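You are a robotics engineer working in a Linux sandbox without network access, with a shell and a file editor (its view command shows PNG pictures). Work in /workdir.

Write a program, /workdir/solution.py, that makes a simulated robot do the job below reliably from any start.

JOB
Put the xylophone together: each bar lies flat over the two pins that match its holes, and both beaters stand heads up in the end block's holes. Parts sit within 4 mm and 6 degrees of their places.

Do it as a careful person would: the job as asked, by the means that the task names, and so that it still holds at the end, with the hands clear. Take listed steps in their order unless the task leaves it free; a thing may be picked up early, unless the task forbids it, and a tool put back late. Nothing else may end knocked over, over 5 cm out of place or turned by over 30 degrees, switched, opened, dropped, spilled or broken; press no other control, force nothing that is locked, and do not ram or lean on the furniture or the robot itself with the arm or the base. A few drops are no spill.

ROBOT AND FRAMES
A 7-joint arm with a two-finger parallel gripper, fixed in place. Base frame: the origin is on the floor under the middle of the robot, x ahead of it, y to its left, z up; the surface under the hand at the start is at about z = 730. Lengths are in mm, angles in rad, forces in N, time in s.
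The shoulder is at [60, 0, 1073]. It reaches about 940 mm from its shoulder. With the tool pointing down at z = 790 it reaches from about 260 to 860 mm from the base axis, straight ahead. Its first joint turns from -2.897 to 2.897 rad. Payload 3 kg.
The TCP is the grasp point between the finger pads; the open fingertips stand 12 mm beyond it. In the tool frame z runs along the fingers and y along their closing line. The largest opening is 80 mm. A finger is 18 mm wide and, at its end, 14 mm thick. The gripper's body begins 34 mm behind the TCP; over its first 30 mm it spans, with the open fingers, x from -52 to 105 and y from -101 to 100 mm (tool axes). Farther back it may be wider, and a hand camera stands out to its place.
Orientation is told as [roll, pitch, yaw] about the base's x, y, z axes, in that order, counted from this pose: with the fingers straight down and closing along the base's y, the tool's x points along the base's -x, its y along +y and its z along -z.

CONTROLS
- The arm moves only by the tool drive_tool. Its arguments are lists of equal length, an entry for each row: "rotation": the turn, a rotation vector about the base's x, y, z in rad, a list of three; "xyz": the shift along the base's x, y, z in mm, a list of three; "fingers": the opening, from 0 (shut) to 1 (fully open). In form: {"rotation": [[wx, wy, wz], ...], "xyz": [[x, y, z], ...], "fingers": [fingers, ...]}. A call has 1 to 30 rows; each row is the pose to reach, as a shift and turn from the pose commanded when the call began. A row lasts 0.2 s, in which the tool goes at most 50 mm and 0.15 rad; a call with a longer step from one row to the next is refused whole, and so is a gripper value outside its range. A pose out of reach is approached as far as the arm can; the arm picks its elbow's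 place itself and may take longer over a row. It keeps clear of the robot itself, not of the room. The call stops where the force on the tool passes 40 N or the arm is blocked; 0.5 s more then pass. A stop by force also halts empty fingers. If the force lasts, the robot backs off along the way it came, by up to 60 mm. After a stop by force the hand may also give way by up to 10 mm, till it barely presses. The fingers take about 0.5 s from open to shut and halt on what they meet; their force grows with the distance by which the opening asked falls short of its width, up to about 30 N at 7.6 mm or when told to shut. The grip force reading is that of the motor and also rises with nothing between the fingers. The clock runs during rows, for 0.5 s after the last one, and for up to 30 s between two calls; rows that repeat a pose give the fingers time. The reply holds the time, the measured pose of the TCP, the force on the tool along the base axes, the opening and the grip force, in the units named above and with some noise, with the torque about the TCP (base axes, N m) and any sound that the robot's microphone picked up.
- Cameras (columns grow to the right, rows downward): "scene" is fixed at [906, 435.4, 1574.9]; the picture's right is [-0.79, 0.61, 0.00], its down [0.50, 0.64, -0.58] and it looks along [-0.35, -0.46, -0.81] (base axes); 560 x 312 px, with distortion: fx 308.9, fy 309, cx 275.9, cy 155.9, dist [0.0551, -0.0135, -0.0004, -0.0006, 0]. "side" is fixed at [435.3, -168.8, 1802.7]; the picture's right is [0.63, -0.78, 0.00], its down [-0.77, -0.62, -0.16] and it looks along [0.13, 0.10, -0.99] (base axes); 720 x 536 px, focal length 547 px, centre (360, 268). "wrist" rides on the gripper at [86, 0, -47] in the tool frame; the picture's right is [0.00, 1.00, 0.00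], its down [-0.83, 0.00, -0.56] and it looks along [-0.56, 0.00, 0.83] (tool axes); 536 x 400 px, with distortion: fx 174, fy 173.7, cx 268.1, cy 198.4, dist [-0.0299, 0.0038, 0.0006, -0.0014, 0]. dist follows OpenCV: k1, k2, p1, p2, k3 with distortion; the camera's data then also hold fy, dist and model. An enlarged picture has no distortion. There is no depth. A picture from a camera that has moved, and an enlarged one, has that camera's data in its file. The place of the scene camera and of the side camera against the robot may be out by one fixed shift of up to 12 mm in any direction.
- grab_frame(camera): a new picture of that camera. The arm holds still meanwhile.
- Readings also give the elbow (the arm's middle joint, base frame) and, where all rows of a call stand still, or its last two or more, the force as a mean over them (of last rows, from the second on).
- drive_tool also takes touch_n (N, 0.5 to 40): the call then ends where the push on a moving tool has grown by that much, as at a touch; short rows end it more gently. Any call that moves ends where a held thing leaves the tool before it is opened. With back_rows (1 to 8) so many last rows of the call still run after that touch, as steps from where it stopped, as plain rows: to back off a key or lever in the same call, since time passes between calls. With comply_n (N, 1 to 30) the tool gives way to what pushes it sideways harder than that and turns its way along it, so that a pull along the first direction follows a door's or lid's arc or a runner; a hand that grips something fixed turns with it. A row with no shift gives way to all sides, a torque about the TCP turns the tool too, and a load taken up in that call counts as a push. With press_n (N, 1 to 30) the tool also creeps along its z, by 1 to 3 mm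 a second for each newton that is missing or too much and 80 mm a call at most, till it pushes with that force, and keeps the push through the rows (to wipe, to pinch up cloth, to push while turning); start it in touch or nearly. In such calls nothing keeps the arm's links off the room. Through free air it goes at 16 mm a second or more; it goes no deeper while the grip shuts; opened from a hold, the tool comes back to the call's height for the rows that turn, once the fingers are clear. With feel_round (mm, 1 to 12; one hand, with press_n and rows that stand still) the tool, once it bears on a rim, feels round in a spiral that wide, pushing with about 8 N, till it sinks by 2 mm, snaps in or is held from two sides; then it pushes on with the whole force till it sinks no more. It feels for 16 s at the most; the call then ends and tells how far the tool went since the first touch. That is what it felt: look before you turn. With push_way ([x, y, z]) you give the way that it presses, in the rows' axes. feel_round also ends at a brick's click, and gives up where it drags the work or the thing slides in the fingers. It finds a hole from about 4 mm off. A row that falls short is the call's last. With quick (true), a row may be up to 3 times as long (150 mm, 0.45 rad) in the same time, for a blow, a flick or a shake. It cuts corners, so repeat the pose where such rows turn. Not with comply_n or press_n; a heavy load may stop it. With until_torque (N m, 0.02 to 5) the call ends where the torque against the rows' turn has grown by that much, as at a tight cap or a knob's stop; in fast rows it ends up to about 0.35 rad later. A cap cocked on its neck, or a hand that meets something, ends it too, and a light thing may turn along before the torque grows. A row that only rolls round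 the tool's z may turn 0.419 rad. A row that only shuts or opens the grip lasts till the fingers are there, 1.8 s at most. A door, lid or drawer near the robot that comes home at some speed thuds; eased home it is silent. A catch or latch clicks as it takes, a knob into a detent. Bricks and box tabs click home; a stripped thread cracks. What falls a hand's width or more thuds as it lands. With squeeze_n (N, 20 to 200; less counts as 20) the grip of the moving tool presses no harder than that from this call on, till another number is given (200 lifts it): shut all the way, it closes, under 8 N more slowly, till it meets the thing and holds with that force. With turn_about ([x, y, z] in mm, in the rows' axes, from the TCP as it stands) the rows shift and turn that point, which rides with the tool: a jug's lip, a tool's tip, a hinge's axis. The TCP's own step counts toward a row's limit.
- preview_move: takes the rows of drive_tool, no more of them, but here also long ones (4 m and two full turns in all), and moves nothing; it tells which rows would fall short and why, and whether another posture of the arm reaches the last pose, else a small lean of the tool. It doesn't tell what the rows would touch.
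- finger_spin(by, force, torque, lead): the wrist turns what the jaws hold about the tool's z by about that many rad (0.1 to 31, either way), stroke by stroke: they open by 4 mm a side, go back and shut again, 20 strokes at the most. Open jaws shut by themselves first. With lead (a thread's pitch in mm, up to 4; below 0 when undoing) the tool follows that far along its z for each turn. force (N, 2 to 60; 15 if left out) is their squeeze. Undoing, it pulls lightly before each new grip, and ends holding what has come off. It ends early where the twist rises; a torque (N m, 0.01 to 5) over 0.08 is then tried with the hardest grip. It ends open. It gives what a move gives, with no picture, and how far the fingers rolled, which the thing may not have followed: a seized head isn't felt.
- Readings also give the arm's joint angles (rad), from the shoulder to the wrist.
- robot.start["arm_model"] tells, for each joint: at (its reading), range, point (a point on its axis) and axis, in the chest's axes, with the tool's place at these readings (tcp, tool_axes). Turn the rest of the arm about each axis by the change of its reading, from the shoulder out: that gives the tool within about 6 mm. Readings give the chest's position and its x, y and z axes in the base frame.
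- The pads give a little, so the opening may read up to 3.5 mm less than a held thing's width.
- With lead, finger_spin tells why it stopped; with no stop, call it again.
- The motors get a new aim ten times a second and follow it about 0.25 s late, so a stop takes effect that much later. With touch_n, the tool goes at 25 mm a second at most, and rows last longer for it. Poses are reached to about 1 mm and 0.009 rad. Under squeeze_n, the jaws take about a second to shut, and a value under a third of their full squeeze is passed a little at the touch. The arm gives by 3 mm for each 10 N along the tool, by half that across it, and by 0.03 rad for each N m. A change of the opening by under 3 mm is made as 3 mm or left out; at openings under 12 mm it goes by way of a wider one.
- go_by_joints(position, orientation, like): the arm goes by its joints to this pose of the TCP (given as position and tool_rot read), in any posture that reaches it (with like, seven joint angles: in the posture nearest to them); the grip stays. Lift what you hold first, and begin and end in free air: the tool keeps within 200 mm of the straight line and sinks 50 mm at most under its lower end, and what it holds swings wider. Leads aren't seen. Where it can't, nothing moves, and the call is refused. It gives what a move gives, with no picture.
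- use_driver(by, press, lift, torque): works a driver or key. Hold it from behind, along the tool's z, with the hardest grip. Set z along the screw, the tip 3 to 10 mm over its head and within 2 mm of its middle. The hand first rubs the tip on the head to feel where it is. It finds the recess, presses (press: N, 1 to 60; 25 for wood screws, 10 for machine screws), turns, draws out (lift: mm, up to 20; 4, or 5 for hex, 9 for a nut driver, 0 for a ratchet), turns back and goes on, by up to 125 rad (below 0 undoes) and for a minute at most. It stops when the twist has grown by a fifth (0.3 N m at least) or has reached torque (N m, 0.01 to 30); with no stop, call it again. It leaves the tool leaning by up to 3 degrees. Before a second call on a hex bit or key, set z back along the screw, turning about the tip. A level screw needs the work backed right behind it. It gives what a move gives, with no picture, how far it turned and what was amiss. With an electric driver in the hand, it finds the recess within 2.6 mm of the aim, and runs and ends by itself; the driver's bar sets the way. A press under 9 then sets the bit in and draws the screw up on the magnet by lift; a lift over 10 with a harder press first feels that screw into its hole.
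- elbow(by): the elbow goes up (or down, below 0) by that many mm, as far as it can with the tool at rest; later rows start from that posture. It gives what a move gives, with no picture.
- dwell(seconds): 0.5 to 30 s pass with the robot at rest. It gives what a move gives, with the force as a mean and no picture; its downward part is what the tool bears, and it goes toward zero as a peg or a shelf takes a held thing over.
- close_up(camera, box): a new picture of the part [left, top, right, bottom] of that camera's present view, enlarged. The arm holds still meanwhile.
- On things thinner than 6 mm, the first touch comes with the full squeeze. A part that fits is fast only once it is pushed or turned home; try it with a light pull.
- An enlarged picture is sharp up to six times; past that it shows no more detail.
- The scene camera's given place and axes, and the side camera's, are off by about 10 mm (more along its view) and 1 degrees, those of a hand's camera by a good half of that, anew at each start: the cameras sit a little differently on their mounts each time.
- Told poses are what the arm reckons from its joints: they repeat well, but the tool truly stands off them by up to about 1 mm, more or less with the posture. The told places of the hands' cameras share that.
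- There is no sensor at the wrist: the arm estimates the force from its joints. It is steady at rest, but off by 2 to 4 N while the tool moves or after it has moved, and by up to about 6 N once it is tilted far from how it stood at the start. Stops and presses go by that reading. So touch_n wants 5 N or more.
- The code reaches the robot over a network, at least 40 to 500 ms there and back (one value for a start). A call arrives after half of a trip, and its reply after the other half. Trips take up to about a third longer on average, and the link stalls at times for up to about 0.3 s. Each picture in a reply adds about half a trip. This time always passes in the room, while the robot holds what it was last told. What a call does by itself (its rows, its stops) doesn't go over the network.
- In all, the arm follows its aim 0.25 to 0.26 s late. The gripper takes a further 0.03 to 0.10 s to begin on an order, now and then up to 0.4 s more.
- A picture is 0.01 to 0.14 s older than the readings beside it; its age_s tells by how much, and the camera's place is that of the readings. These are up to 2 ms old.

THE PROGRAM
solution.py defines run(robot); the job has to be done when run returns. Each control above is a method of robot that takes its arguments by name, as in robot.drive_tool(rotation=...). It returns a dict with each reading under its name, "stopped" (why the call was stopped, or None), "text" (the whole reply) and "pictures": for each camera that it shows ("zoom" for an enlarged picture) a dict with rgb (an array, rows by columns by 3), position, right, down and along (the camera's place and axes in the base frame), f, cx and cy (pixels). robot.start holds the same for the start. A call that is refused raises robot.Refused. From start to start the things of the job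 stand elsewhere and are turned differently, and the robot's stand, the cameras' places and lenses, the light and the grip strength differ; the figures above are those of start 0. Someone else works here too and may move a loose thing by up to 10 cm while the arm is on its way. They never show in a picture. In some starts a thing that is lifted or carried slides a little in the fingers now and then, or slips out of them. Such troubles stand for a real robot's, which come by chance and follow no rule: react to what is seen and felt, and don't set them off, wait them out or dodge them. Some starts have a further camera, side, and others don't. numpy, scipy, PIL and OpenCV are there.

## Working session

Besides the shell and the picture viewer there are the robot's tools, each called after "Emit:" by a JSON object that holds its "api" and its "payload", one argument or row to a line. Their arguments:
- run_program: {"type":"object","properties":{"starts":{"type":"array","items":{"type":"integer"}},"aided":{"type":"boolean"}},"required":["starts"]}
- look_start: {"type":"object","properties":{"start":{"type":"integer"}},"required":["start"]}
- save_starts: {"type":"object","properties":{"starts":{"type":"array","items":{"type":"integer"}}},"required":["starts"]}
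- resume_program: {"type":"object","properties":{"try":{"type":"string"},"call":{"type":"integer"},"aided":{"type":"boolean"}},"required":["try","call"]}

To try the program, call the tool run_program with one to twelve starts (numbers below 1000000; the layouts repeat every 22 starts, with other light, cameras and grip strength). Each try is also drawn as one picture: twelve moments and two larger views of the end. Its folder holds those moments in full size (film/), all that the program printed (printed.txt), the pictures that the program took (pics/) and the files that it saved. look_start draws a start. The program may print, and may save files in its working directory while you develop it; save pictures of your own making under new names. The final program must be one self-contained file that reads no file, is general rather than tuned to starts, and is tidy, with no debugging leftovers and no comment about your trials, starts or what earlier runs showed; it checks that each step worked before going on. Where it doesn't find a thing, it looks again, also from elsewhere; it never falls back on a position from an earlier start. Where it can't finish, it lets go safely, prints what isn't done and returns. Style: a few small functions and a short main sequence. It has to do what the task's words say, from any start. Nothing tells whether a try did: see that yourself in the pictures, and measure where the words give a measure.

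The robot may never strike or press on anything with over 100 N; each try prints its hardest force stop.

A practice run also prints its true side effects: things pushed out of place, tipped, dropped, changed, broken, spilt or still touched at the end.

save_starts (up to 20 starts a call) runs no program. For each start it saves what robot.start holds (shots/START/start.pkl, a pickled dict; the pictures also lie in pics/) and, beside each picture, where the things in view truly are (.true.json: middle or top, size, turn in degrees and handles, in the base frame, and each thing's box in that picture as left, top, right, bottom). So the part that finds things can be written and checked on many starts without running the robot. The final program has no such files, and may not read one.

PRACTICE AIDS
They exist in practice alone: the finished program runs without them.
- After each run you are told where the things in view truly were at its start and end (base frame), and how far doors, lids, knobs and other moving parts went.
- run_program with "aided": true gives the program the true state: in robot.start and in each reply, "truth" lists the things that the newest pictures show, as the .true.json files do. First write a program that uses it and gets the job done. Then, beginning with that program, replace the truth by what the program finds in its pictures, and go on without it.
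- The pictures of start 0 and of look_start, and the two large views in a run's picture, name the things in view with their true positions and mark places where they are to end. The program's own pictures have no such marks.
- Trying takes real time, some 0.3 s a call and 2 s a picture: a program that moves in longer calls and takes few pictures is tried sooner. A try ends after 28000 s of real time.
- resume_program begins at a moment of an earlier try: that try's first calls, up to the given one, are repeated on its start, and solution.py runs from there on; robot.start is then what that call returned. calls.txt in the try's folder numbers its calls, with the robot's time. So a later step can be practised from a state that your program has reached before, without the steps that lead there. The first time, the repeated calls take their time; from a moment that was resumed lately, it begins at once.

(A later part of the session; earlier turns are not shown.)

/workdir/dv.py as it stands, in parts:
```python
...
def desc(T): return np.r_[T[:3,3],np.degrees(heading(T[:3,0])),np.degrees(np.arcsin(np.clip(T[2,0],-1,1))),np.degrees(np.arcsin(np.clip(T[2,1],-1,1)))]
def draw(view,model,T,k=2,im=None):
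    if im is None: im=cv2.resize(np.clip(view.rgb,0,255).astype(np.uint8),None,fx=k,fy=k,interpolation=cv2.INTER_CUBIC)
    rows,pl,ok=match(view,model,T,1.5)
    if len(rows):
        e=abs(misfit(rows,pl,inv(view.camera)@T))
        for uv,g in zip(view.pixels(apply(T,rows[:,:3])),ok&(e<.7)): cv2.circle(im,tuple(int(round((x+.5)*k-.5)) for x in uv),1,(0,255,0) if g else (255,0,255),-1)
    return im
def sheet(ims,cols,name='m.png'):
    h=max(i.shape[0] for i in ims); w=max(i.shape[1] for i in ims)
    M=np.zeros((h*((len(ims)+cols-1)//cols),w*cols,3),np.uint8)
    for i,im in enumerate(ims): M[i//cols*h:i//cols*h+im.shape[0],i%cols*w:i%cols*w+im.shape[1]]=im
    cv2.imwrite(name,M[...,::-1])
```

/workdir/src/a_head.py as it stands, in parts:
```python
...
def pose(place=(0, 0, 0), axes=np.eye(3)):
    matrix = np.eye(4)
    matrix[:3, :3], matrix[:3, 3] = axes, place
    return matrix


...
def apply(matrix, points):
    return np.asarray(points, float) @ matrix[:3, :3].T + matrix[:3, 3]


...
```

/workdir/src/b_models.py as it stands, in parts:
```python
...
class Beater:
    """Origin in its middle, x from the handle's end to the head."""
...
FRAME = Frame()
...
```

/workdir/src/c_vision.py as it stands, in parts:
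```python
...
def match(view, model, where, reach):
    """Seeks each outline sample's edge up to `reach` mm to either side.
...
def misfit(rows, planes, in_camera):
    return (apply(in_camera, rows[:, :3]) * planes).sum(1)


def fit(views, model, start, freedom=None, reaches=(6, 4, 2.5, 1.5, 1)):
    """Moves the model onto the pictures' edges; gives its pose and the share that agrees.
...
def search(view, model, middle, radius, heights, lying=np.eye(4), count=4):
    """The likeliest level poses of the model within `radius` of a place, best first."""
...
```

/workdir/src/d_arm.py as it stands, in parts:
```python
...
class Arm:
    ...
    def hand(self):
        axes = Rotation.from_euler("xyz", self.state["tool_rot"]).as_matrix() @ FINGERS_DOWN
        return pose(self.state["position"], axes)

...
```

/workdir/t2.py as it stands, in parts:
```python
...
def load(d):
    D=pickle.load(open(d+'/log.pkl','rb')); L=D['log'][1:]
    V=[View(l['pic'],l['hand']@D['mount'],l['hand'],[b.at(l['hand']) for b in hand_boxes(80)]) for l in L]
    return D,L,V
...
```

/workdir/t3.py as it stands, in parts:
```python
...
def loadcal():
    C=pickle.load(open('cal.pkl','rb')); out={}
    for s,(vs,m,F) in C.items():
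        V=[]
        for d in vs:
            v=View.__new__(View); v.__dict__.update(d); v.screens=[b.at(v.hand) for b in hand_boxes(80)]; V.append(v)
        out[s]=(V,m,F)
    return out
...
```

View /workdir/m.png

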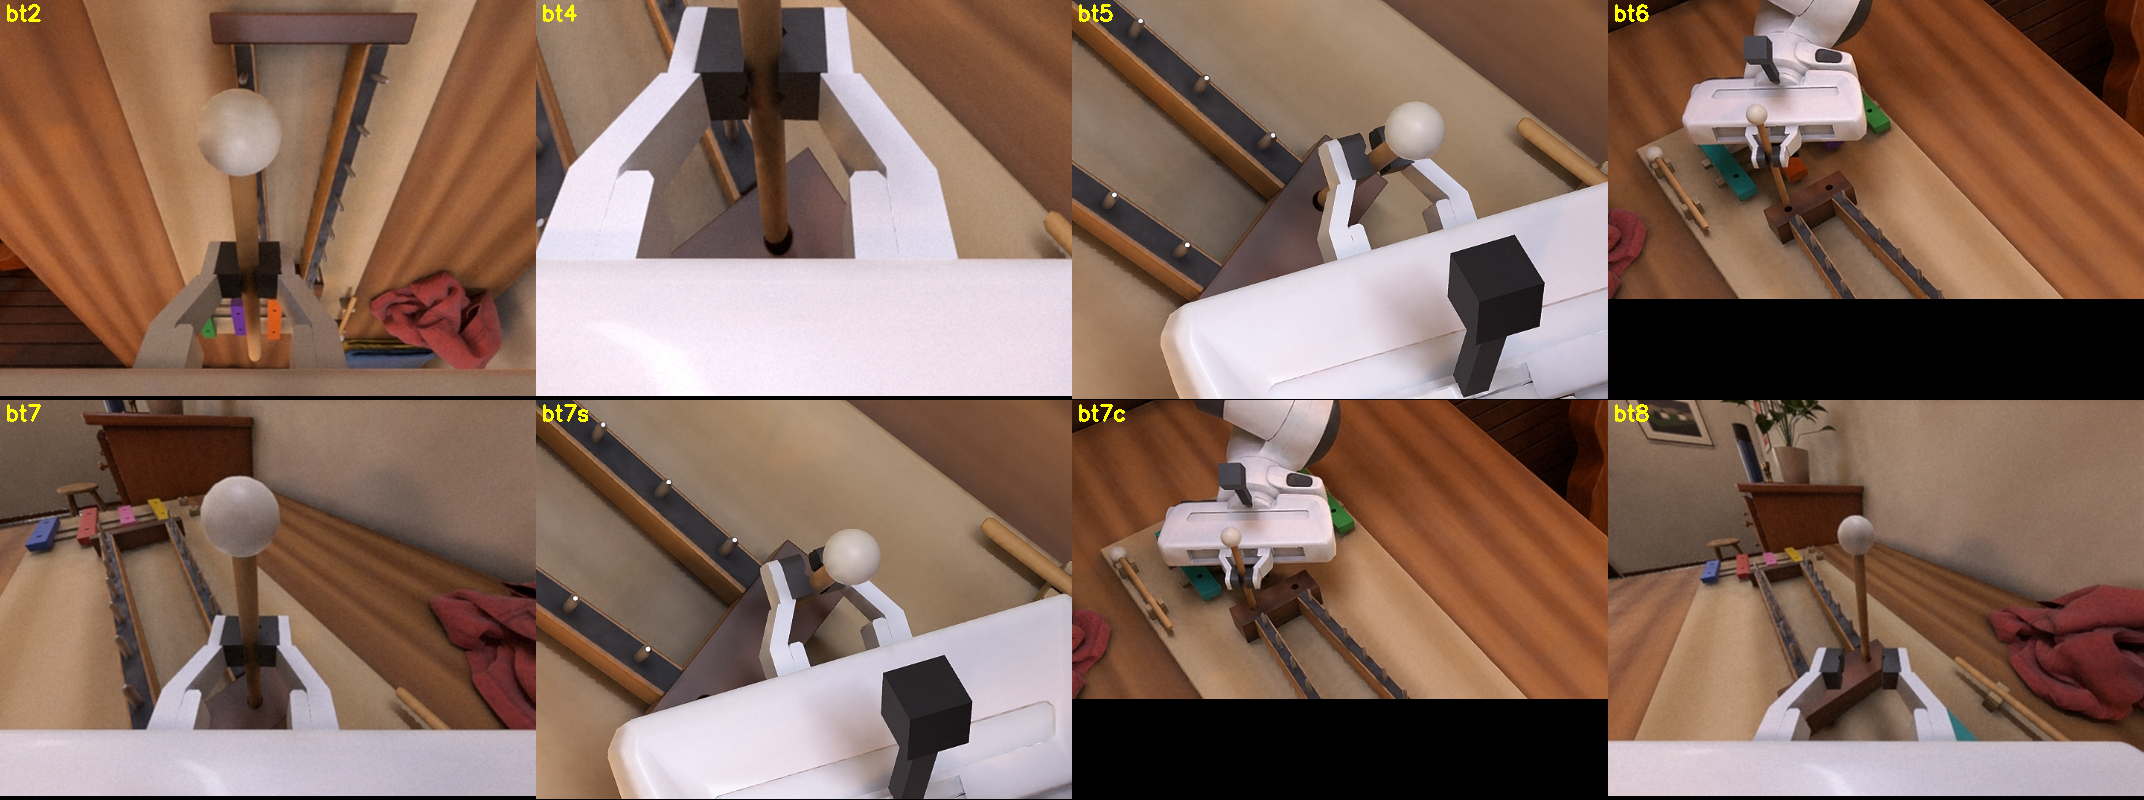

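```bash
cd /workdir; cat > t5.py <<'EOF'
from t3 import *
C=loadcal(); B=Beater()
ims=[]
for s,(V,m,F) in C.items():
    tr=[t for f in glob.glob(f'shots/{s}/pics/*.true.json') for t in json.load(open(f))['things']]
    for vi in (9,11,12,14):
        v=V[vi]
        cs=[np.array(t['centre']) for t in tr if 'beater' in t['name'] and (apply(inv(F),t['centre'])[1]>0)==(vi<12)]
        c=cs[0] if cs else apply(F,[116,285 if vi<12 else -285,20])
        t=time.time()
        gs=search(v,B,apply(F,[-20,295 if vi<12 else -295,0]),200,[762],count=3)
        R=[fit([v],B,g,[20,20,20,0,0,20]) for g in gs]
        print(s,vi,*[f'{desc(T)[:3]-c} {desc(T)[3]:.1f} {a:.2f} |' for T,a in R],round(time.time()-t,1))
        if vi in(11,14) and s in (0,20): ims.append(draw(v,B,R[0][0]))
sheet(ims,2)
EOF
python t5.py
```

```text
0 9 [0.1  0.42 2.96] 89.7 0.60 | [-6.47  4.05 -3.04] 78.7 0.51 | [-56.43  92.33  -5.19] -17.2 0.51 | 2.0
0 11 [0.39 0.56 3.29] 90.4 0.77 | [15.58  2.75  2.52] 103.0 0.55 | [-10.03   1.37   3.13] 81.6 0.55 | 1.9
0 12 [ 0.15 -0.24  2.76] -90.3 0.52 | [  13.   -140.64   -7.67] 91.7 0.43 | [-5.34 -4.85 -6.54] -77.2 0.48 | 2.0
0 14 [0.25 0.41 2.94] -90.1 0.88 | [24.3  -4.06  2.78] -110.5 0.59 | [  12.16 -135.84    2.81] 100.0 0.62 | 2.0
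2 9 [-1.2   0.57  0.1 ] 89.9 0.62 | [-15.1    2.99  -1.37] 76.8 0.46 | [12.35  2.33 -2.33] 98.9 0.40 | 2.0
2 11 [-1.39  0.18 -0.55] 90.0 0.92 | [17.62  2.57 -0.01] 106.5 0.57 | [-11.35   0.36   0.1 ] 82.0 0.53 | 1.9
2 12 [-0.9   0.72  0.08] -90.4 0.52 | [   8.15 -138.04   -3.5 ] 94.0 0.38 | [-8.35 -3.48 -6.98] -77.1 0.45 | 1.9
2 14 [-1.14  0.43 -0.23] -90.0 0.95 | [-9.35 -0.29 -0.62] -83.1 0.55 | [23.94 -4.48 -0.57] -111.4 0.55 | 1.9
6 9 [-0.91 -0.58  0.4 ] 134.8 0.68 | [-11.56  -7.7   -1.71] 122.3 0.50 | [10.84 15.75 -3.69] 147.6 0.51 | 1.9
6 11 [-1.09 -0.39  0.24] 134.9 0.80 | [-19.14  16.96   0.82] 134.9 0.41 | [ 8.64 10.52  1.09] 148.0 0.50 | 2.0
6 12 [ 0.17 -0.33  0.08] -45.4 0.53 | [112.93 -84.43  -8.13] 144.6 0.51 | [-1.14 -7.89 -7.77] -32.7 0.54 | 2.0
6 14 [ 0.26 -0.42  0.44] -44.9 0.67 | [14.98 10.35 -0.21] -59.7 0.52 | [107.68 -85.74  -0.37] 147.5 0.60 | 2.0
20 9 [-1.32  0.21  0.73] 89.8 0.63 | [-9.42  3.85 -4.9 ] 78.0 0.50 | [20.76  4.28 -5.23] 103.1 0.48 | 2.0
20 11 [-0.64  0.2   0.76] 90.0 0.91 | [13.72  1.64  0.91] 102.1 0.48 | [-9.53  0.56  1.06] 82.7 0.52 | 2.0
20 12 [-0.64  0.48  0.52] -90.2 0.52 | [  22.24 -139.8   -12.25] 98.5 0.44 | [ -4.56  -4.37 -10.17] -77.7 0.49 | 2.0
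20 14 [-0.79 -0.13  0.38] -90.1 0.89 | [21.95 -4.07  0.31] -109.5 0.54 | [-17.01  -2.08   0.31] -76.4 0.47 | 2.0
```

View /workdir/m.png

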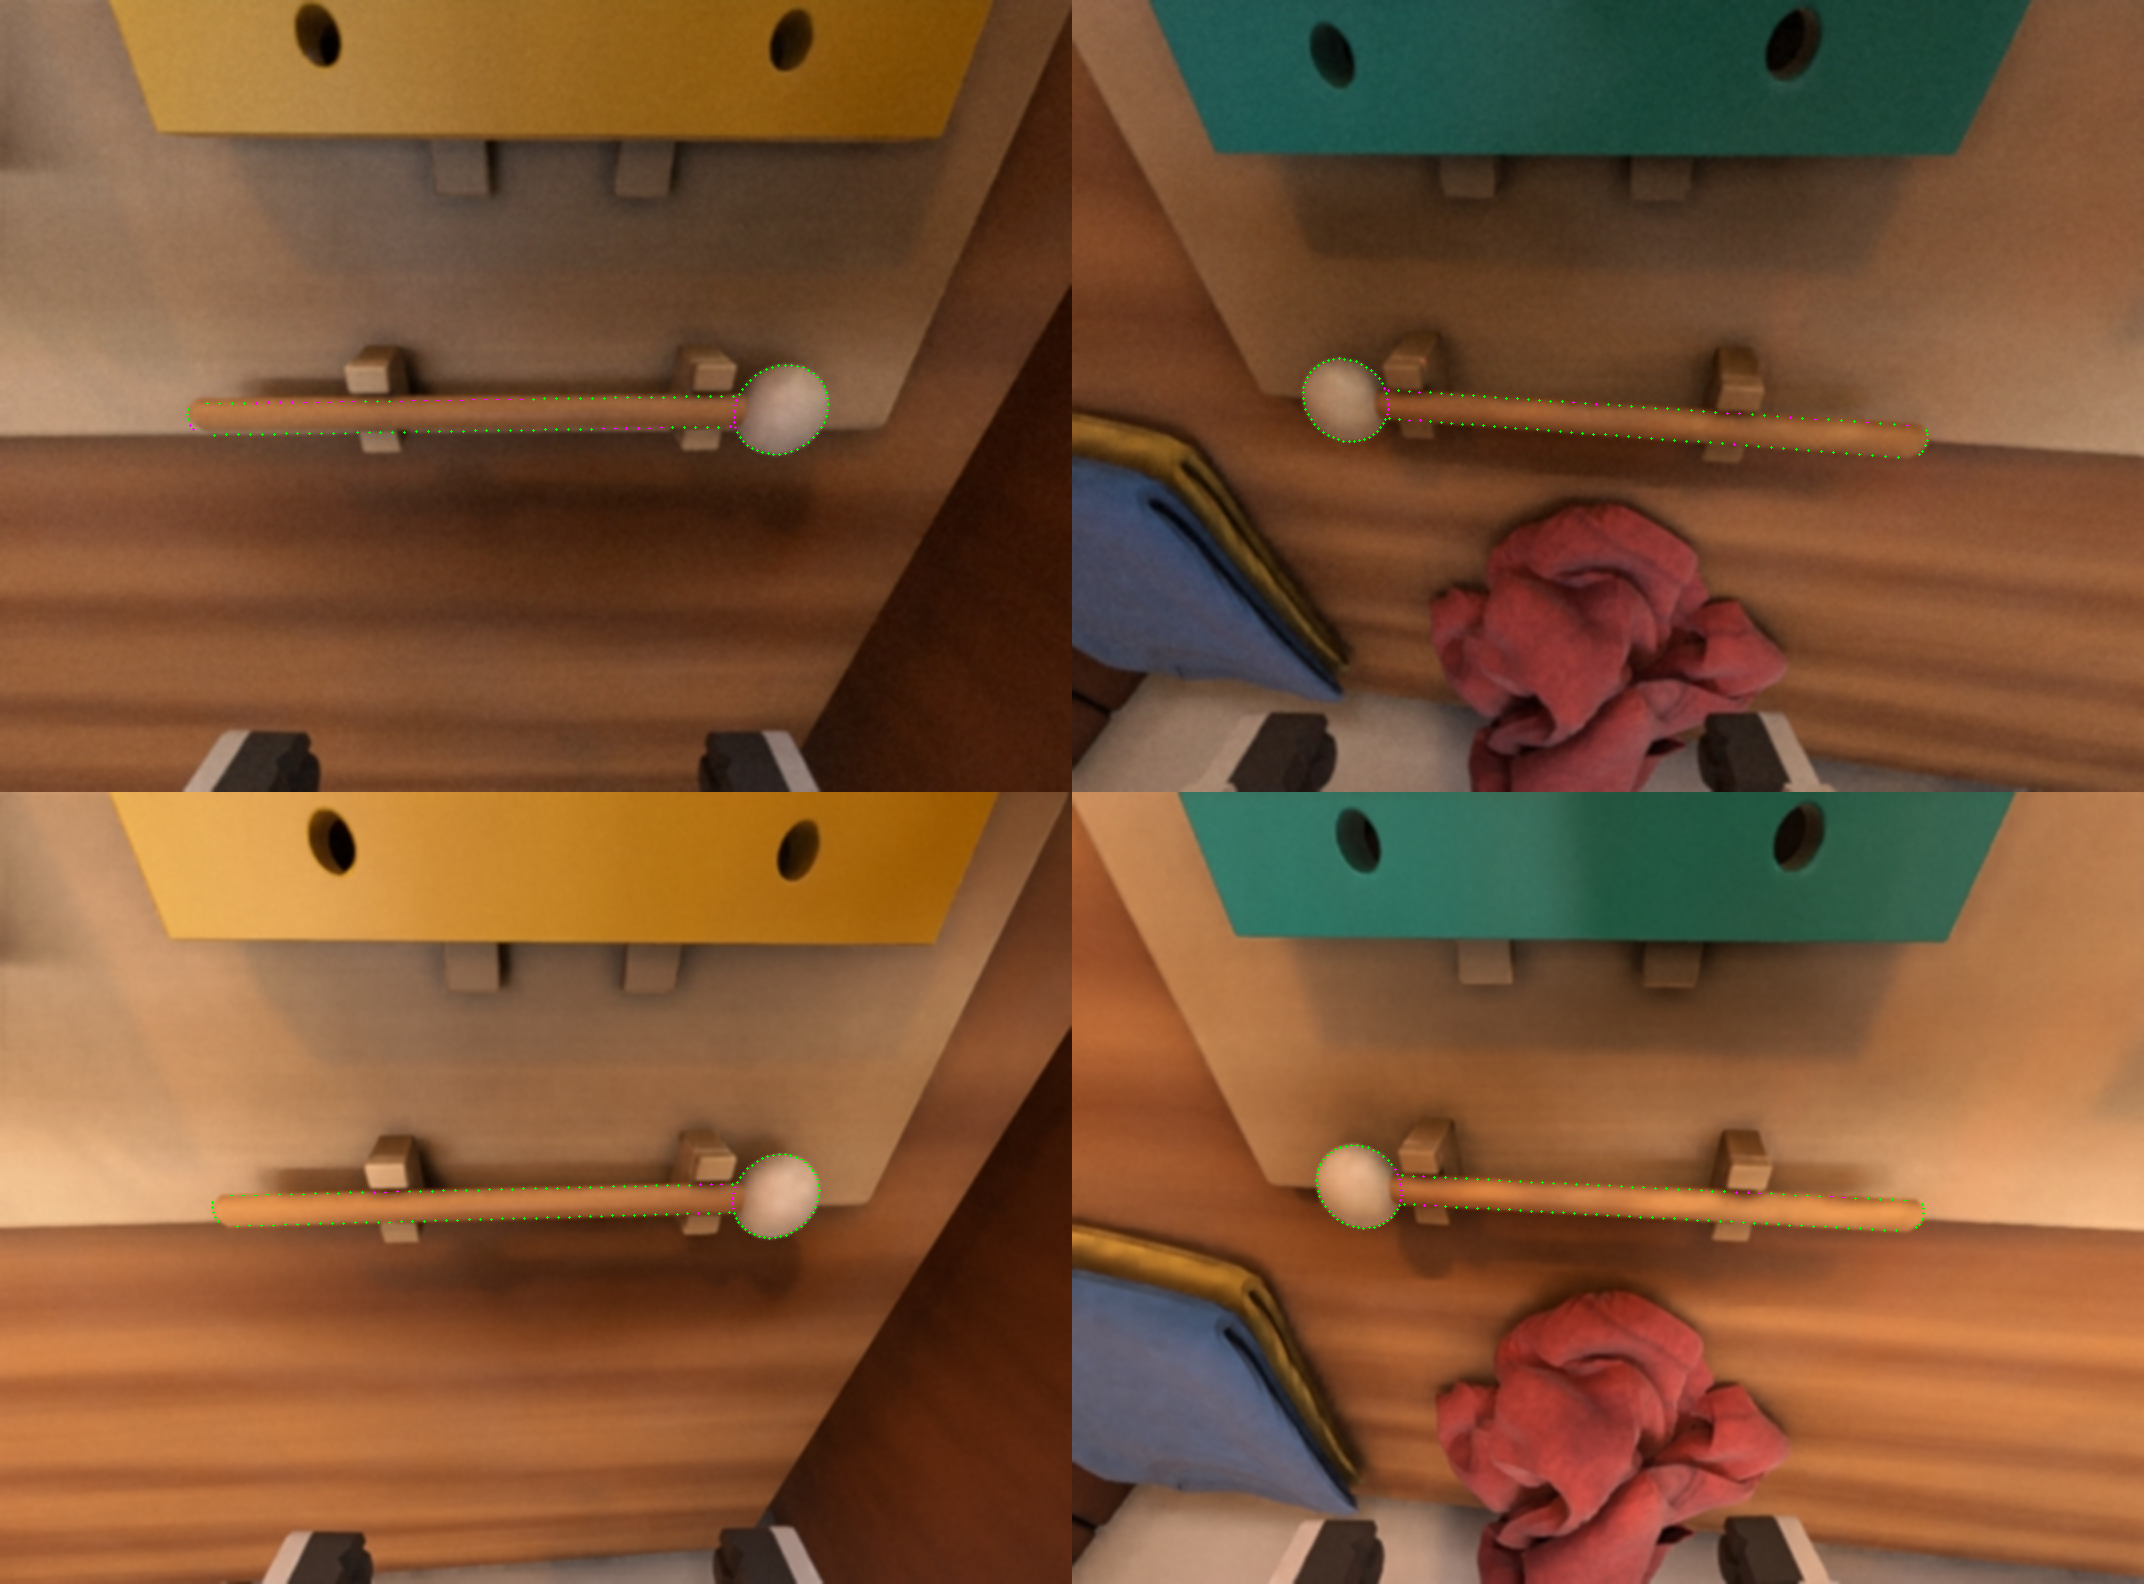

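```bash
cd /workdir; cat > t6.py <<'EOF'
from t3 import *
C=loadcal(); B=Beater()
for s,(V,m,F) in C.items():
    print(s,'F',desc(F),'mount',m[:3,3])
    for i,v in enumerate(V):
        w,a=fit([v],FRAME,F,[20,20,20,0,0,20],(3,2,1.5,1)); print('   ',i,desc(inv(F)@w)[:4],round(a,2),v.hand[:3,3].round(),round(v.f))
EOF
python t6.py; python - <<'EOF'
import pickle
for s in (0,2,6,20):
    D=pickle.load(open(f'/workdir/runs/008_start{s}/log.pkl','rb')); l=D['log'][10]
    print(s,{k:v for k,v in l['pic'].items() if k!='rgb'}); print(l['state']['chest position'],l['truth'] and [(t['name'],t['centre']) for t in l['truth']['things']] if isinstance(l['truth'],dict) else l['truth'])
EOF
```

```text
0 F [677.97 -80.09 742.78  -0.09   0.     0.  ] mount [ 86.24   6.6  -54.41]
    0 [-0.15 -0.36 -0.59  0.  ] 0.69 [713. -94. 969.] 161
    1 [ 0.04 -0.09  0.68 -0.06] 0.78 [ 683. -124.  876.] 233
    2 [-0.33 -0.14  0.93  0.04] 0.77 [ 709. -222.  880.] 280
    3 [0.01 0.01 0.56 0.03] 0.85 [ 722. -168.  857.] 178
    4 [-0.02 -0.02  0.07  0.01] 0.91 [643. -89. 909.] 223
    5 [-0.06  0.15  0.19 -0.  ] 0.9 [745. -88. 878.] 267
    6 [-0.04 -0.47 -0.15  0.07] 0.84 [723.  -8. 855.] 176
    7 [-0.08  0.55  0.86  0.03] 0.85 [709.  45. 882.] 278
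    8 [0.02 0.34 0.92 0.01] 0.83 [681. -52. 876.] 234
    9 [ 0.22 -0.18 -0.13  0.15] 0.81 [688. 206. 906.] 180
    10 [ 0.34 -0.01 -0.1   0.1 ] 0.77 [688. 206. 906.] 161
    11 [0. 0. 0. 0.] 0.0 [837. 204. 843.] 247
    12 [ 0.5   0.17  1.05 -0.07] 0.69 [ 688. -384.  906.] 184
    13 [ 0.66  0.25  1.07 -0.11] 0.64 [ 688. -384.  906.] 161
    14 [0. 0. 0. 0.] 0.0 [ 819. -370.  849.] 236
2 F [676.31  20.3  740.62   0.01   0.     0.  ] mount [ 83.65  -3.05 -37.76]
    0 [-0.42 -0.27 -0.09 -0.02] 0.79 [695.  20. 970.] 161
    1 [-0.04  0.22  0.52  0.1 ] 0.8 [673. -14. 875.] 233
    2 [ 0.1   0.06  1.17 -0.11] 0.83 [ 699. -113.  880.] 280
    3 [-0.46  0.53  0.65  0.04] 0.89 [713. -58. 857.] 178
    4 [-0.25 -0.08  0.37  0.04] 0.92 [633.  22. 910.] 225
    5 [ 0.14  0.38 -0.13 -0.02] 0.88 [736.  21. 877.] 264
    6 [-0.07 -0.54  0.31  0.06] 0.92 [713. 101. 856.] 177
    7 [-0.14 -0.05  0.55  0.01] 0.88 [700. 156. 882.] 279
    8 [0.01 0.11 0.72 0.  ] 0.85 [672.  58. 876.] 233
    9 [ 0.76 -0.7  -0.52  0.09] 0.86 [678. 316. 906.] 184
    10 [ 0.91 -0.57 -0.46  0.12] 0.83 [678. 316. 906.] 161
    11 [ 0.  0.  0. -0.] 0.0 [819. 309. 846.] 244
    12 [ 0.09  0.02  1.16 -0.08] 0.88 [ 678. -274.  906.] 183
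    13 [ 0.29  0.31  0.79 -0.16] 0.82 [ 678. -274.  906.] 161
    14 [ 0.  0.  0. -0.] 0.0 [ 823. -269.  845.] 245
6 F [534.94 492.88 741.17  44.97   0.     0.  ] mount [ 88.18  -0.15 -43.76]
    0 [ 0.27  0.2  -0.13 -0.05] 0.79 [558. 498. 970.] 161
    1 [ 0.04 -0.18  0.71  0.  ] 0.81 [564. 472. 876.] 233
    2 [-0.19  0.04  0.69  0.03] 0.81 [652. 420. 880.] 280
    3 [-0.46 -0.01  0.46  0.04] 0.86 [624. 468. 857.] 178
    4 [-0.   -0.04  0.19 -0.06] 0.91 [511. 468. 910.] 224
    5 [0.16 0.14 0.56 0.01] 0.94 [573. 530. 887.] 247
    6 [ 0.05 -0.16  0.3  -0.  ] 0.88 [510. 581. 857.] 177
    7 [-0.46  0.02  0.08 -0.1 ] 0.87 [462. 609. 881.] 279
    8 [-0.14 -0.    0.3  -0.03] 0.82 [511. 521. 876.] 234
    9 [-0.06 -1.19 -0.36  0.07] 0.86 [335. 708. 906.] 184
    10 [ 0.44 -1.43 -0.43  0.08] 0.82 [335. 708. 906.] 161
    11 [ 0. -0.  0. -0.] 0.0 [427. 779. 851.] 234
    12 [ 0.17 -0.2   0.57 -0.09] 0.8 [752. 292. 906.] 184
    13 [ 0.21 -0.12  0.49 -0.12] 0.78 [752. 292. 906.] 161
    14 [ 0. -0.  0. -0.] 0.0 [828. 387. 851.] 231
20 F [677.04 -29.96 741.07  -0.03   0.     0.  ] mount [ 95.86   1.87 -58.02]
    0 [ 0.14 -0.15 -0.13  0.03] 0.65 [677.  -4. 971.] 161
    1 [ 0.1  -0.05  1.07 -0.04] 0.84 [692. -72. 877.] 233
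    2 [-0.21  0.03  0.75  0.01] 0.79 [ 718. -170.  882.] 281
    3 [-0.12  0.13  0.53 -0.02] 0.87 [ 731. -116.  859.] 179
    4 [-0.07  0.01  0.12 -0.  ] 0.91 [650. -36. 910.] 224
    5 [-0.07 -0.22  0.2   0.03] 0.93 [755. -36. 880.] 265
    6 [-0.02 -0.42  0.17  0.08] 0.86 [731.  44. 859.] 180
    7 [-0.05 -0.07  0.18 -0.05] 0.82 [717.  99. 882.] 276
    8 [0.03 0.27 0.77 0.07] 0.77 [691.   1. 877.] 233
    9 [-0.18 -0.57 -0.54  0.09] 0.81 [695. 260. 907.] 184
    10 [ 0.02 -0.49 -0.53  0.12] 0.75 [695. 260. 907.] 161
    11 [0. 0. 0. 0.] 0.0 [837. 254. 848.] 242
    12 [ 0.26  0.48  1.01 -0.08] 0.77 [ 698. -331.  908.] 184
    13 [ 0.17  0.57  0.95 -0.09] 0.68 [ 698. -331.  908.] 161
    14 [0. 0. 0. 0.] 0.0 [ 830. -320.  849.] 237
0 {'position': array([602.2, 206.7, 952.1]), 'right': array([-0.003 ,  1.    , -0.0028]), 'down': array([0.8231, 0.0041, 0.5679]), 'along': array([ 5.679e-01, -6.000e-04, -8.231e-01]), 'f': 180.0, 'cx': 263.6, 'cy': 220.0, 'age_s': 0.036}
[-0.1, -0.1, 1073.1] [{'name': 'red xylophone bar', 'centre': [597.0, 215.0, 755.0], 'size': [165.0, 25.0, 13.0], 'yaw': -90.0, 'tilt': 0, 'foot_top_z': [749.0, 762.0]}, {'name': 'orange xylophone bar', 'centre': [662.0, -375.0, 755.0], 'size': [157.0, 25.0, 13.0], 'yaw': -90.0, 'tilt': 0, 'foot_top_z': [749.0, 762.0]}, {'name': 'yellow xylophone bar', 'centre': [727.0, 215.0, 755.0], 'size': [149.0, 25.0, 13.0], 'yaw': -90.0, 'tilt': 0, 'foot_top_z': [749.0, 762.0]}, {'name': 'green xylophone bar', 'centre': [532.0, -375.0, 755.0], 'size': [141.0, 25.0, 13.0], 'yaw': -90.0, 'tilt': 0, 'foot_top_z': [749.0, 762.0]}, {'name': 'teal xylophone bar', 'centre': [727.0, -375.0, 755.0], 'size': [133.0, 25.0, 13.0], 'yaw': -90.0, 'tilt': 0, 'foot_top_z': [749.0, 762.0]}, {'name': 'blue xylophone bar', 'centre': [532.0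, 215.0, 755.0], 'size': [125.0, 25.0, 13.0], 'yaw': -90.0, 'tilt': 0, 'foot_top_z': [749.0, 762.0]}, {'name': 'purple xylophone bar', 'centre': [597.0, -375.0, 755.0], 'size': [117.0, 25.0, 13.0], 'yaw': -90.0, 'tilt': 0, 'foot_top_z': [749.0, 762.0]}, {'name': 'pink xylophone bar', 'centre': [662.0, 215.0, 755.0], 'size': [109.0, 25.0, 13.0], 'yaw': -90.0, 'tilt': 0, 'foot_top_z': [749.0, 762.0]}, {'name': 'xylophone beater', 'centre': [793.0, 205.0, 762.0], 'size': [22.0, 21.0, 159.0], 'yaw': 0.0, 'tilt': 90, 'foot_top_z': [749.0, 775.0]}, {'name': 'xylophone beater', 'centre': [793.0, -365.0, 762.0], 'size': [22.0, 21.0, 159.0], 'yaw': 180.0, 'tilt': 90, 'foot_top_z': [749.0, 775.0]}, {'name': 'xylophone frame', 'centre': [677.0, -80.0, 774.0], 'size': [348.0, 135.0, 64.0], 'yaw': -90.0, 'tilt': 0, 'foot_top_z': [742.0, 805.0]}, {'name': 'plywood board', 'centre': [657.0, -80.0, 746.0], 'size': [800.0, 300.0, 33.0], 'yaw': -90.0, 'tilt': 0, 'foot_top_z': [730.0, 763.0]}]
2 {'position': array([592.6, 316. , 953. ]), 'right': array([-0.0058,  1.    , -0.0039]), 'down': array([0.8277, 0.0069, 0.5612]), 'along': array([ 5.612e-01,  1.000e-04, -8.277e-01]), 'f': 183.7, 'cx': 261.9, 'cy': 224.5, 'age_s': 0.036}
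[-0.1, -0.0, 1073.0] [{'name': 'red xylophone bar', 'centre': [597.0, 315.0, 755.0], 'size': [165.0, 25.0, 13.0], 'yaw': -90.0, 'tilt': 0, 'foot_top_z': [749.0, 762.0]}, {'name': 'orange xylophone bar', 'centre': [662.0, -275.0, 755.0], 'size': [157.0, 25.0, 13.0], 'yaw': -90.0, 'tilt': 0, 'foot_top_z': [749.0, 762.0]}, {'name': 'yellow xylophone bar', 'centre': [727.0, 315.0, 755.0], 'size': [149.0, 25.0, 13.0], 'yaw': -90.0, 'tilt': 0, 'foot_top_z': [749.0, 762.0]}, {'name': 'green xylophone bar', 'centre': [532.0, -275.0, 755.0], 'size': [141.0, 25.0, 13.0], 'yaw': -90.0, 'tilt': 0, 'foot_top_z': [749.0, 762.0]}, {'name': 'teal xylophone bar', 'centre': [727.0, -275.0, 755.0], 'size': [133.0, 25.0, 13.0], 'yaw': -90.0, 'tilt': 0, 'foot_top_z': [749.0, 762.0]}, {'name': 'blue xylophone bar', 'centre': [532.0, 315.0, 755.0], 'size': [125.0, 25.0, 13.0], 'yaw': -90.0, 'tilt': 0, 'foot_top_z': [749.0, 762.0]}, {'name': 'purple xylophone bar', 'centre': [597.0, -275.0, 755.0], 'size': [117.0, 25.0, 13.0], 'yaw': -90.0, 'tilt': 0, 'foot_top_z': [749.0, 762.0]}, {'name': 'pink xylophone bar', 'centre': [662.0, 315.0, 755.0], 'size': [109.0, 25.0, 13.0], 'yaw': -90.0, 'tilt': 0, 'foot_top_z': [749.0, 762.0]}, {'name': 'xylophone beater', 'centre': [793.0, 305.0, 762.0], 'size': [22.0, 21.0, 159.0], 'yaw': 0.0, 'tilt': 90, 'foot_top_z': [749.0, 775.0]}, {'name': 'xylophone beater', 'centre': [793.0, -265.0, 762.0], 'size': [22.0, 21.0, 159.0], 'yaw': 180.0, 'tilt': 90, 'foot_top_z': [749.0, 775.0]}, {'name': 'xylophone frame', 'centre': [677.0, 20.0, 774.0], 'size': [348.0, 135.0, 64.0], 'yaw': -90.0, 'tilt': 0, 'foot_top_z': [742.0, 805.0]}, {'name': 'plywood board', 'centre': [657.0, 20.0, 746.0], 'size': [800.0, 300.0, 33.0], 'yaw': -90.0, 'tilt': 0, 'foot_top_z': [730.0, 763.0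]}]
6 {'position': array([273.1, 648.1, 952.4]), 'right': array([-0.7108,  0.7034, -0.0027]), 'down': array([0.5819, 0.59  , 0.5597]), 'along': array([ 0.3952,  0.3962, -0.8288]), 'f': 183.7, 'cx': 262.5, 'cy': 224.5, 'age_s': 0.048}
[0.1, -0.1, 1073.1] [{'name': 'red xylophone bar', 'centre': [270.0, 645.0, 755.0], 'size': [165.0, 25.0, 13.0], 'yaw': -45.0, 'tilt': 0, 'foot_top_z': [749.0, 762.0]}, {'name': 'orange xylophone bar', 'centre': [733.0, 274.0, 755.0], 'size': [157.0, 25.0, 13.0], 'yaw': -45.0, 'tilt': 0, 'foot_top_z': [749.0, 762.0]}, {'name': 'yellow xylophone bar', 'centre': [362.0, 737.0, 755.0], 'size': [149.0, 25.0, 13.0], 'yaw': -45.0, 'tilt': 0, 'foot_top_z': [749.0, 762.0]}, {'name': 'green xylophone bar', 'centre': [641.0, 182.0, 755.0], 'size': [141.0, 25.0, 13.0], 'yaw': -45.0, 'tilt': 0, 'foot_top_z': [749.0, 762.0]}, {'name': 'teal xylophone bar', 'centre': [779.0, 320.0, 755.0], 'size': [133.0, 25.0, 13.0], 'yaw': -45.0, 'tilt': 0, 'foot_top_z': [749.0, 762.0]}, {'name': 'blue xylophone bar', 'centre': [224.0, 599.0, 755.0], 'size': [125.0, 25.0, 13.0], 'yaw': -45.0, 'tilt': 0, 'foot_top_z': [749.0, 762.0]}, {'name': 'purple xylophone bar', 'centre': [687.0, 228.0, 755.0], 'size': [117.0, 25.0, 13.0], 'yaw': -45.0, 'tilt': 0, 'foot_top_z': [749.0, 762.0]}, {'name': 'pink xylophone bar', 'centre': [316.0, 691.0, 755.0], 'size': [109.0, 25.0, 13.0], 'yaw': -45.0, 'tilt': 0, 'foot_top_z': [749.0, 762.0]}, {'name': 'xylophone beater', 'centre': [416.0, 776.0, 762.0], 'size': [22.0, 21.0, 159.0], 'yaw': 45.0, 'tilt': 90, 'foot_top_z': [749.0, 775.0]}, {'name': 'xylophone beater', 'centre': [818.0, 373.0, 762.0], 'size': [22.0, 21.0, 159.0], 'yaw': -135.0, 'tilt': 90, 'foot_top_z': [749.0, 775.0]}, {'name': 'xylophone frame', 'centre': [535.0, 493.0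, 774.0], 'size': [348.0, 135.0, 64.0], 'yaw': -45.0, 'tilt': 0, 'foot_top_z': [742.0, 805.0]}, {'name': 'plywood board', 'centre': [521.0, 479.0, 746.0], 'size': [800.0, 300.0, 33.0], 'yaw': -45.0, 'tilt': 0, 'foot_top_z': [730.0, 763.0]}]
20 {'position': array([610.9, 260. , 952.5]), 'right': array([-0.0049,  1.    , -0.004 ]), 'down': array([0.8273, 0.0063, 0.5617]), 'along': array([ 5.617e-01, -6.000e-04, -8.273e-01]), 'f': 183.7, 'cx': 263.0, 'cy': 224.5, 'age_s': 0.104}
[-0.2, -0.1, 1072.9] [{'name': 'red xylophone bar', 'centre': [597.0, 265.0, 755.0], 'size': [165.0, 25.0, 13.0], 'yaw': -90.0, 'tilt': 0, 'foot_top_z': [749.0, 762.0]}, {'name': 'orange xylophone bar', 'centre': [662.0, -325.0, 755.0], 'size': [157.0, 25.0, 13.0], 'yaw': -90.0, 'tilt': 0, 'foot_top_z': [749.0, 762.0]}, {'name': 'yellow xylophone bar', 'centre': [727.0, 265.0, 755.0], 'size': [149.0, 25.0, 13.0], 'yaw': -90.0, 'tilt': 0, 'foot_top_z': [749.0, 762.0]}, {'name': 'green xylophone bar', 'centre': [532.0, -325.0, 755.0], 'size': [141.0, 25.0, 13.0], 'yaw': -90.0, 'tilt': 0, 'foot_top_z': [749.0, 762.0]}, {'name': 'teal xylophone bar', 'centre': [727.0, -325.0, 755.0], 'size': [133.0, 25.0, 13.0], 'yaw': -90.0, 'tilt': 0, 'foot_top_z': [749.0, 762.0]}, {'name': 'blue xylophone bar', 'centre': [532.0, 265.0, 755.0], 'size': [125.0, 25.0, 13.0], 'yaw': -90.0, 'tilt': 0, 'foot_top_z': [749.0, 762.0]}, {'name': 'purple xylophone bar', 'centre': [597.0, -325.0, 755.0], 'size': [117.0, 25.0, 13.0], 'yaw': -90.0, 'tilt': 0, 'foot_top_z': [749.0, 762.0]}, {'name': 'pink xylophone bar', 'centre': [662.0, 265.0, 755.0], 'size': [109.0, 25.0, 13.0], 'yaw': -90.0, 'tilt': 0, 'foot_top_z': [749.0, 762.0]}, {'name': 'xylophone beater', 'centre': [793.0, 255.0, 762.0], 'size': [22.0, 21.0, 159.0], 'yaw':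 0.0, 'tilt': 90, 'foot_top_z': [749.0, 775.0]}, {'name': 'xylophone beater', 'centre': [793.0, -315.0, 762.0], 'size': [22.0, 21.0, 159.0], 'yaw': 180.0, 'tilt': 90, 'foot_top_z': [749.0, 775.0]}, {'name': 'xylophone frame', 'centre': [677.0, -30.0, 774.0], 'size': [348.0, 135.0, 64.0], 'yaw': -90.0, 'tilt': 0, 'foot_top_z': [742.0, 805.0]}, {'name': 'plywood board', 'centre': [657.0, -30.0, 746.0], 'size': [800.0, 300.0, 33.0], 'yaw': -90.0, 'tilt': 0, 'foot_top_z': [730.0, 763.0]}]
```

```bash
cd /workdir; cat > t5.py <<'EOF'
from t3 import *
C=loadcal(); B=Beater()
def kinds(v,model,T):
    rows,pl,ok=match(v,model,T,1.5); e=misfit(rows,pl,inv(v.camera)@T); px=norm(v.camera[:3,3]-T[:3,3])/v.f
    return ' '.join(f'{int(k)}:{(ok&(abs(e)<max(.7,.6*px)))[rows[:,9]==k].mean():.2f}/{ok[rows[:,9]==k].mean():.2f}' for k in np.unique(rows[:,9]))
for s,(V,m,F) in C.items():
    for vi in (9,11,12,14):
        v=V[vi]
        gs=search(v,B,apply(F,[-20,295 if vi<12 else -295,0]),200,[762],count=3)
        R=[fit([v],B,g,[20,20,20,0,0,20]) for g in gs]
        print(s,vi,*[f'{a:.2f} {kinds(v,B,T)} |' for T,a in R])
    for vi in (0,1,3,9,12): print('   frame',vi,kinds(V[vi],FRAME,F),'| +15:',kinds(V[vi],FRAME,fit([V[vi]],FRAME,F@pose([0,17,0]))[0]),'| +37:',kinds(V[vi],FRAME,fit([V[vi]],FRAME,F@pose([0,37,0]))[0]))
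EOF
python t5.py
```

```text
0 9 0.60 0:0.60/1.00 2:0.73/1.00 | 0.51 0:0.29/0.85 2:0.85/1.00 | 0.51 0:0.26/0.61 2:0.85/1.00 |
0 11 0.77 0:0.69/1.00 2:0.88/0.98 | 0.55 0:0.28/0.49 2:0.88/0.98 | 0.55 0:0.29/0.60 2:0.88/0.96 |
0 12 0.52 0:0.59/1.00 2:0.50/1.00 | 0.43 0:0.25/0.85 2:0.81/1.00 | 0.48 0:0.32/0.86 2:0.77/1.00 |
0 14 0.88 0:0.86/1.00 2:0.90/0.94 | 0.59 0:0.32/0.76 2:0.94/0.94 | 0.62 0:0.36/0.70 2:0.90/0.94 |
   frame 0 0:0.67/1.00 1:0.94/1.00 | +15: 0:0.13/0.76 1:0.39/0.75 | +37: 0:0.35/0.77 1:0.34/0.68
   frame 1 0:0.55/1.00 1:0.92/1.00 | +15: 0:0.30/0.87 1:0.29/0.72 | +37: 0:0.65/1.00 1:0.38/0.55
   frame 3 0:0.86/1.00 1:0.88/0.98 | +15: 0:0.29/0.77 1:0.30/0.71 | +37: 0:0.51/0.95 1:0.27/0.76
   frame 9 0:0.84/1.00 1:0.92/0.95 | +15: 0:0.51/0.89 1:0.56/0.87 | +37: 0:0.47/0.92 1:0.34/0.73
   frame 12 0:0.69/1.00 1:0.87/0.96 | +15: 0:0.41/0.83 1:0.42/0.78 | +37: 0:0.64/0.88 1:0.35/0.70
2 9 0.62 0:0.60/1.00 2:0.67/0.98 | 0.46 0:0.36/0.84 2:0.71/0.98 | 0.40 0:0.20/0.75 2:0.71/0.98 |
2 11 0.92 0:0.94/1.00 2:0.90/0.94 | 0.57 0:0.30/0.65 2:0.90/0.94 | 0.53 0:0.24/0.67 2:0.90/0.92 |
2 12 0.52 0:0.58/0.98 2:0.54/1.00 | 0.38 0:0.29/0.81 2:0.67/1.00 | 0.45 0:0.32/0.82 2:0.75/1.00 |
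2 14 0.95 0:0.98/1.00 2:0.92/0.94 | 0.55 0:0.26/0.65 2:0.92/0.94 | 0.55 0:0.25/0.51 2:0.92/0.96 |
   frame 0 0:0.70/1.00 1:0.94/1.00 | +15: 0:0.18/0.70 1:0.34/0.76 | +37: 0:0.26/0.77 1:0.32/0.66
   frame 1 0:0.71/1.00 1:0.90/1.00 | +15: 0:0.65/1.00 1:0.90/1.00 | +37: 0:0.59/1.00 1:0.36/0.65
   frame 3 0:0.55/1.00 1:0.86/0.98 | +15: 0:0.41/0.62 1:0.32/0.75 | +37: 0:0.57/0.95 1:0.27/0.79
   frame 9 0:0.94/1.00 1:0.86/0.94 | +15: 0:0.24/0.70 1:0.63/0.87 | +37: 0:0.51/0.87 1:0.30/0.66
   frame 12 0:0.90/1.00 1:0.87/0.95 | +15: 0:0.64/0.88 1:0.42/0.76 | +37: 0:0.84/0.84 1:0.41/0.72
6 9 0.68 0:0.60/1.00 2:0.77/1.00 | 0.50 0:0.34/0.78 2:0.83/1.00 | 0.51 0:0.25/0.74 2:0.88/1.00 |
6 11 0.80 0:0.83/1.00 2:0.77/0.88 | 0.41 0:0.60/0.91 2:0.17/0.27 | 0.50 0:0.31/0.59 2:0.75/0.90 |
6 12 0.53 0:0.60/1.00 2:0.62/1.00 | 0.51 0:0.35/0.85 2:0.90/1.00 | 0.54 0:0.32/0.82 2:0.90/1.00 |
6 14 0.67 0:0.56/1.00 2:0.81/0.92 | 0.52 0:0.27/0.58 2:0.83/0.94 | 0.60 0:0.39/0.81 2:0.83/0.96 |
   frame 0 0:0.68/1.00 1:0.96/0.99 | +15: 0:0.31/0.72 1:0.33/0.75 | +37: 0:0.44/0.80 1:0.32/0.73
   frame 1 0:0.67/1.00 1:0.91/1.00 | +15: 0:0.65/1.00 1:0.92/1.00 | +37: 0:0.63/1.00 1:0.38/0.62
   frame 3 0:0.72/1.00 1:0.85/0.99 | +15: 0:0.42/0.70 1:0.33/0.71 | +37: 0:0.58/0.98 1:0.37/0.78
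   frame 9 0:0.92/1.00 1:0.79/0.97 | +15: 0:0.44/0.85 1:0.58/0.88 | +37: 0:0.49/0.89 1:0.35/0.71
   frame 12 0:0.85/1.00 1:0.87/0.96 | +15: 0:0.48/0.88 1:0.42/0.77 | +37: 0:0.81/0.90 1:0.38/0.70
20 9 0.63 0:0.67/1.00 2:0.77/1.00 | 0.50 0:0.28/0.82 2:0.90/1.00 | 0.48 0:0.22/0.75 2:0.92/1.00 |
20 11 0.91 0:0.93/1.00 2:0.90/0.96 | 0.48 0:0.15/0.49 2:0.90/0.98 | 0.52 0:0.21/0.71 2:0.90/0.96 |
20 12 0.52 0:0.72/0.99 2:0.52/1.00 | 0.44 0:0.21/0.85 2:0.85/1.00 | 0.49 0:0.32/0.83 2:0.88/1.00 |
20 14 0.89 0:0.92/1.00 2:0.85/0.98 | 0.54 0:0.29/0.70 2:0.85/0.94 | 0.47 0:0.16/0.39 2:0.85/0.96 |
   frame 0 0:0.65/0.97 1:0.92/0.99 | +15: 0:0.15/0.69 1:0.30/0.74 | +37: 0:0.44/0.82 1:0.35/0.71
   frame 1 0:0.67/1.00 1:0.91/0.99 | +15: 0:0.28/0.87 1:0.31/0.69 | +37: 0:0.77/1.00 1:0.36/0.58
   frame 3 0:0.80/1.00 1:0.90/0.98 | +15: 0:0.36/0.83 1:0.34/0.72 | +37: 0:0.61/0.94 1:0.25/0.80
   frame 9 0:0.85/1.00 1:0.83/0.95 | +15: 0:0.47/0.91 1:0.65/0.88 | +37: 0:0.51/0.90 1:0.33/0.70
   frame 12 0:0.89/1.00 1:0.87/0.95 | +15: 0:0.45/0.88 1:0.41/0.76 | +37: 0:0.78/0.81 1:0.36/0.73
```

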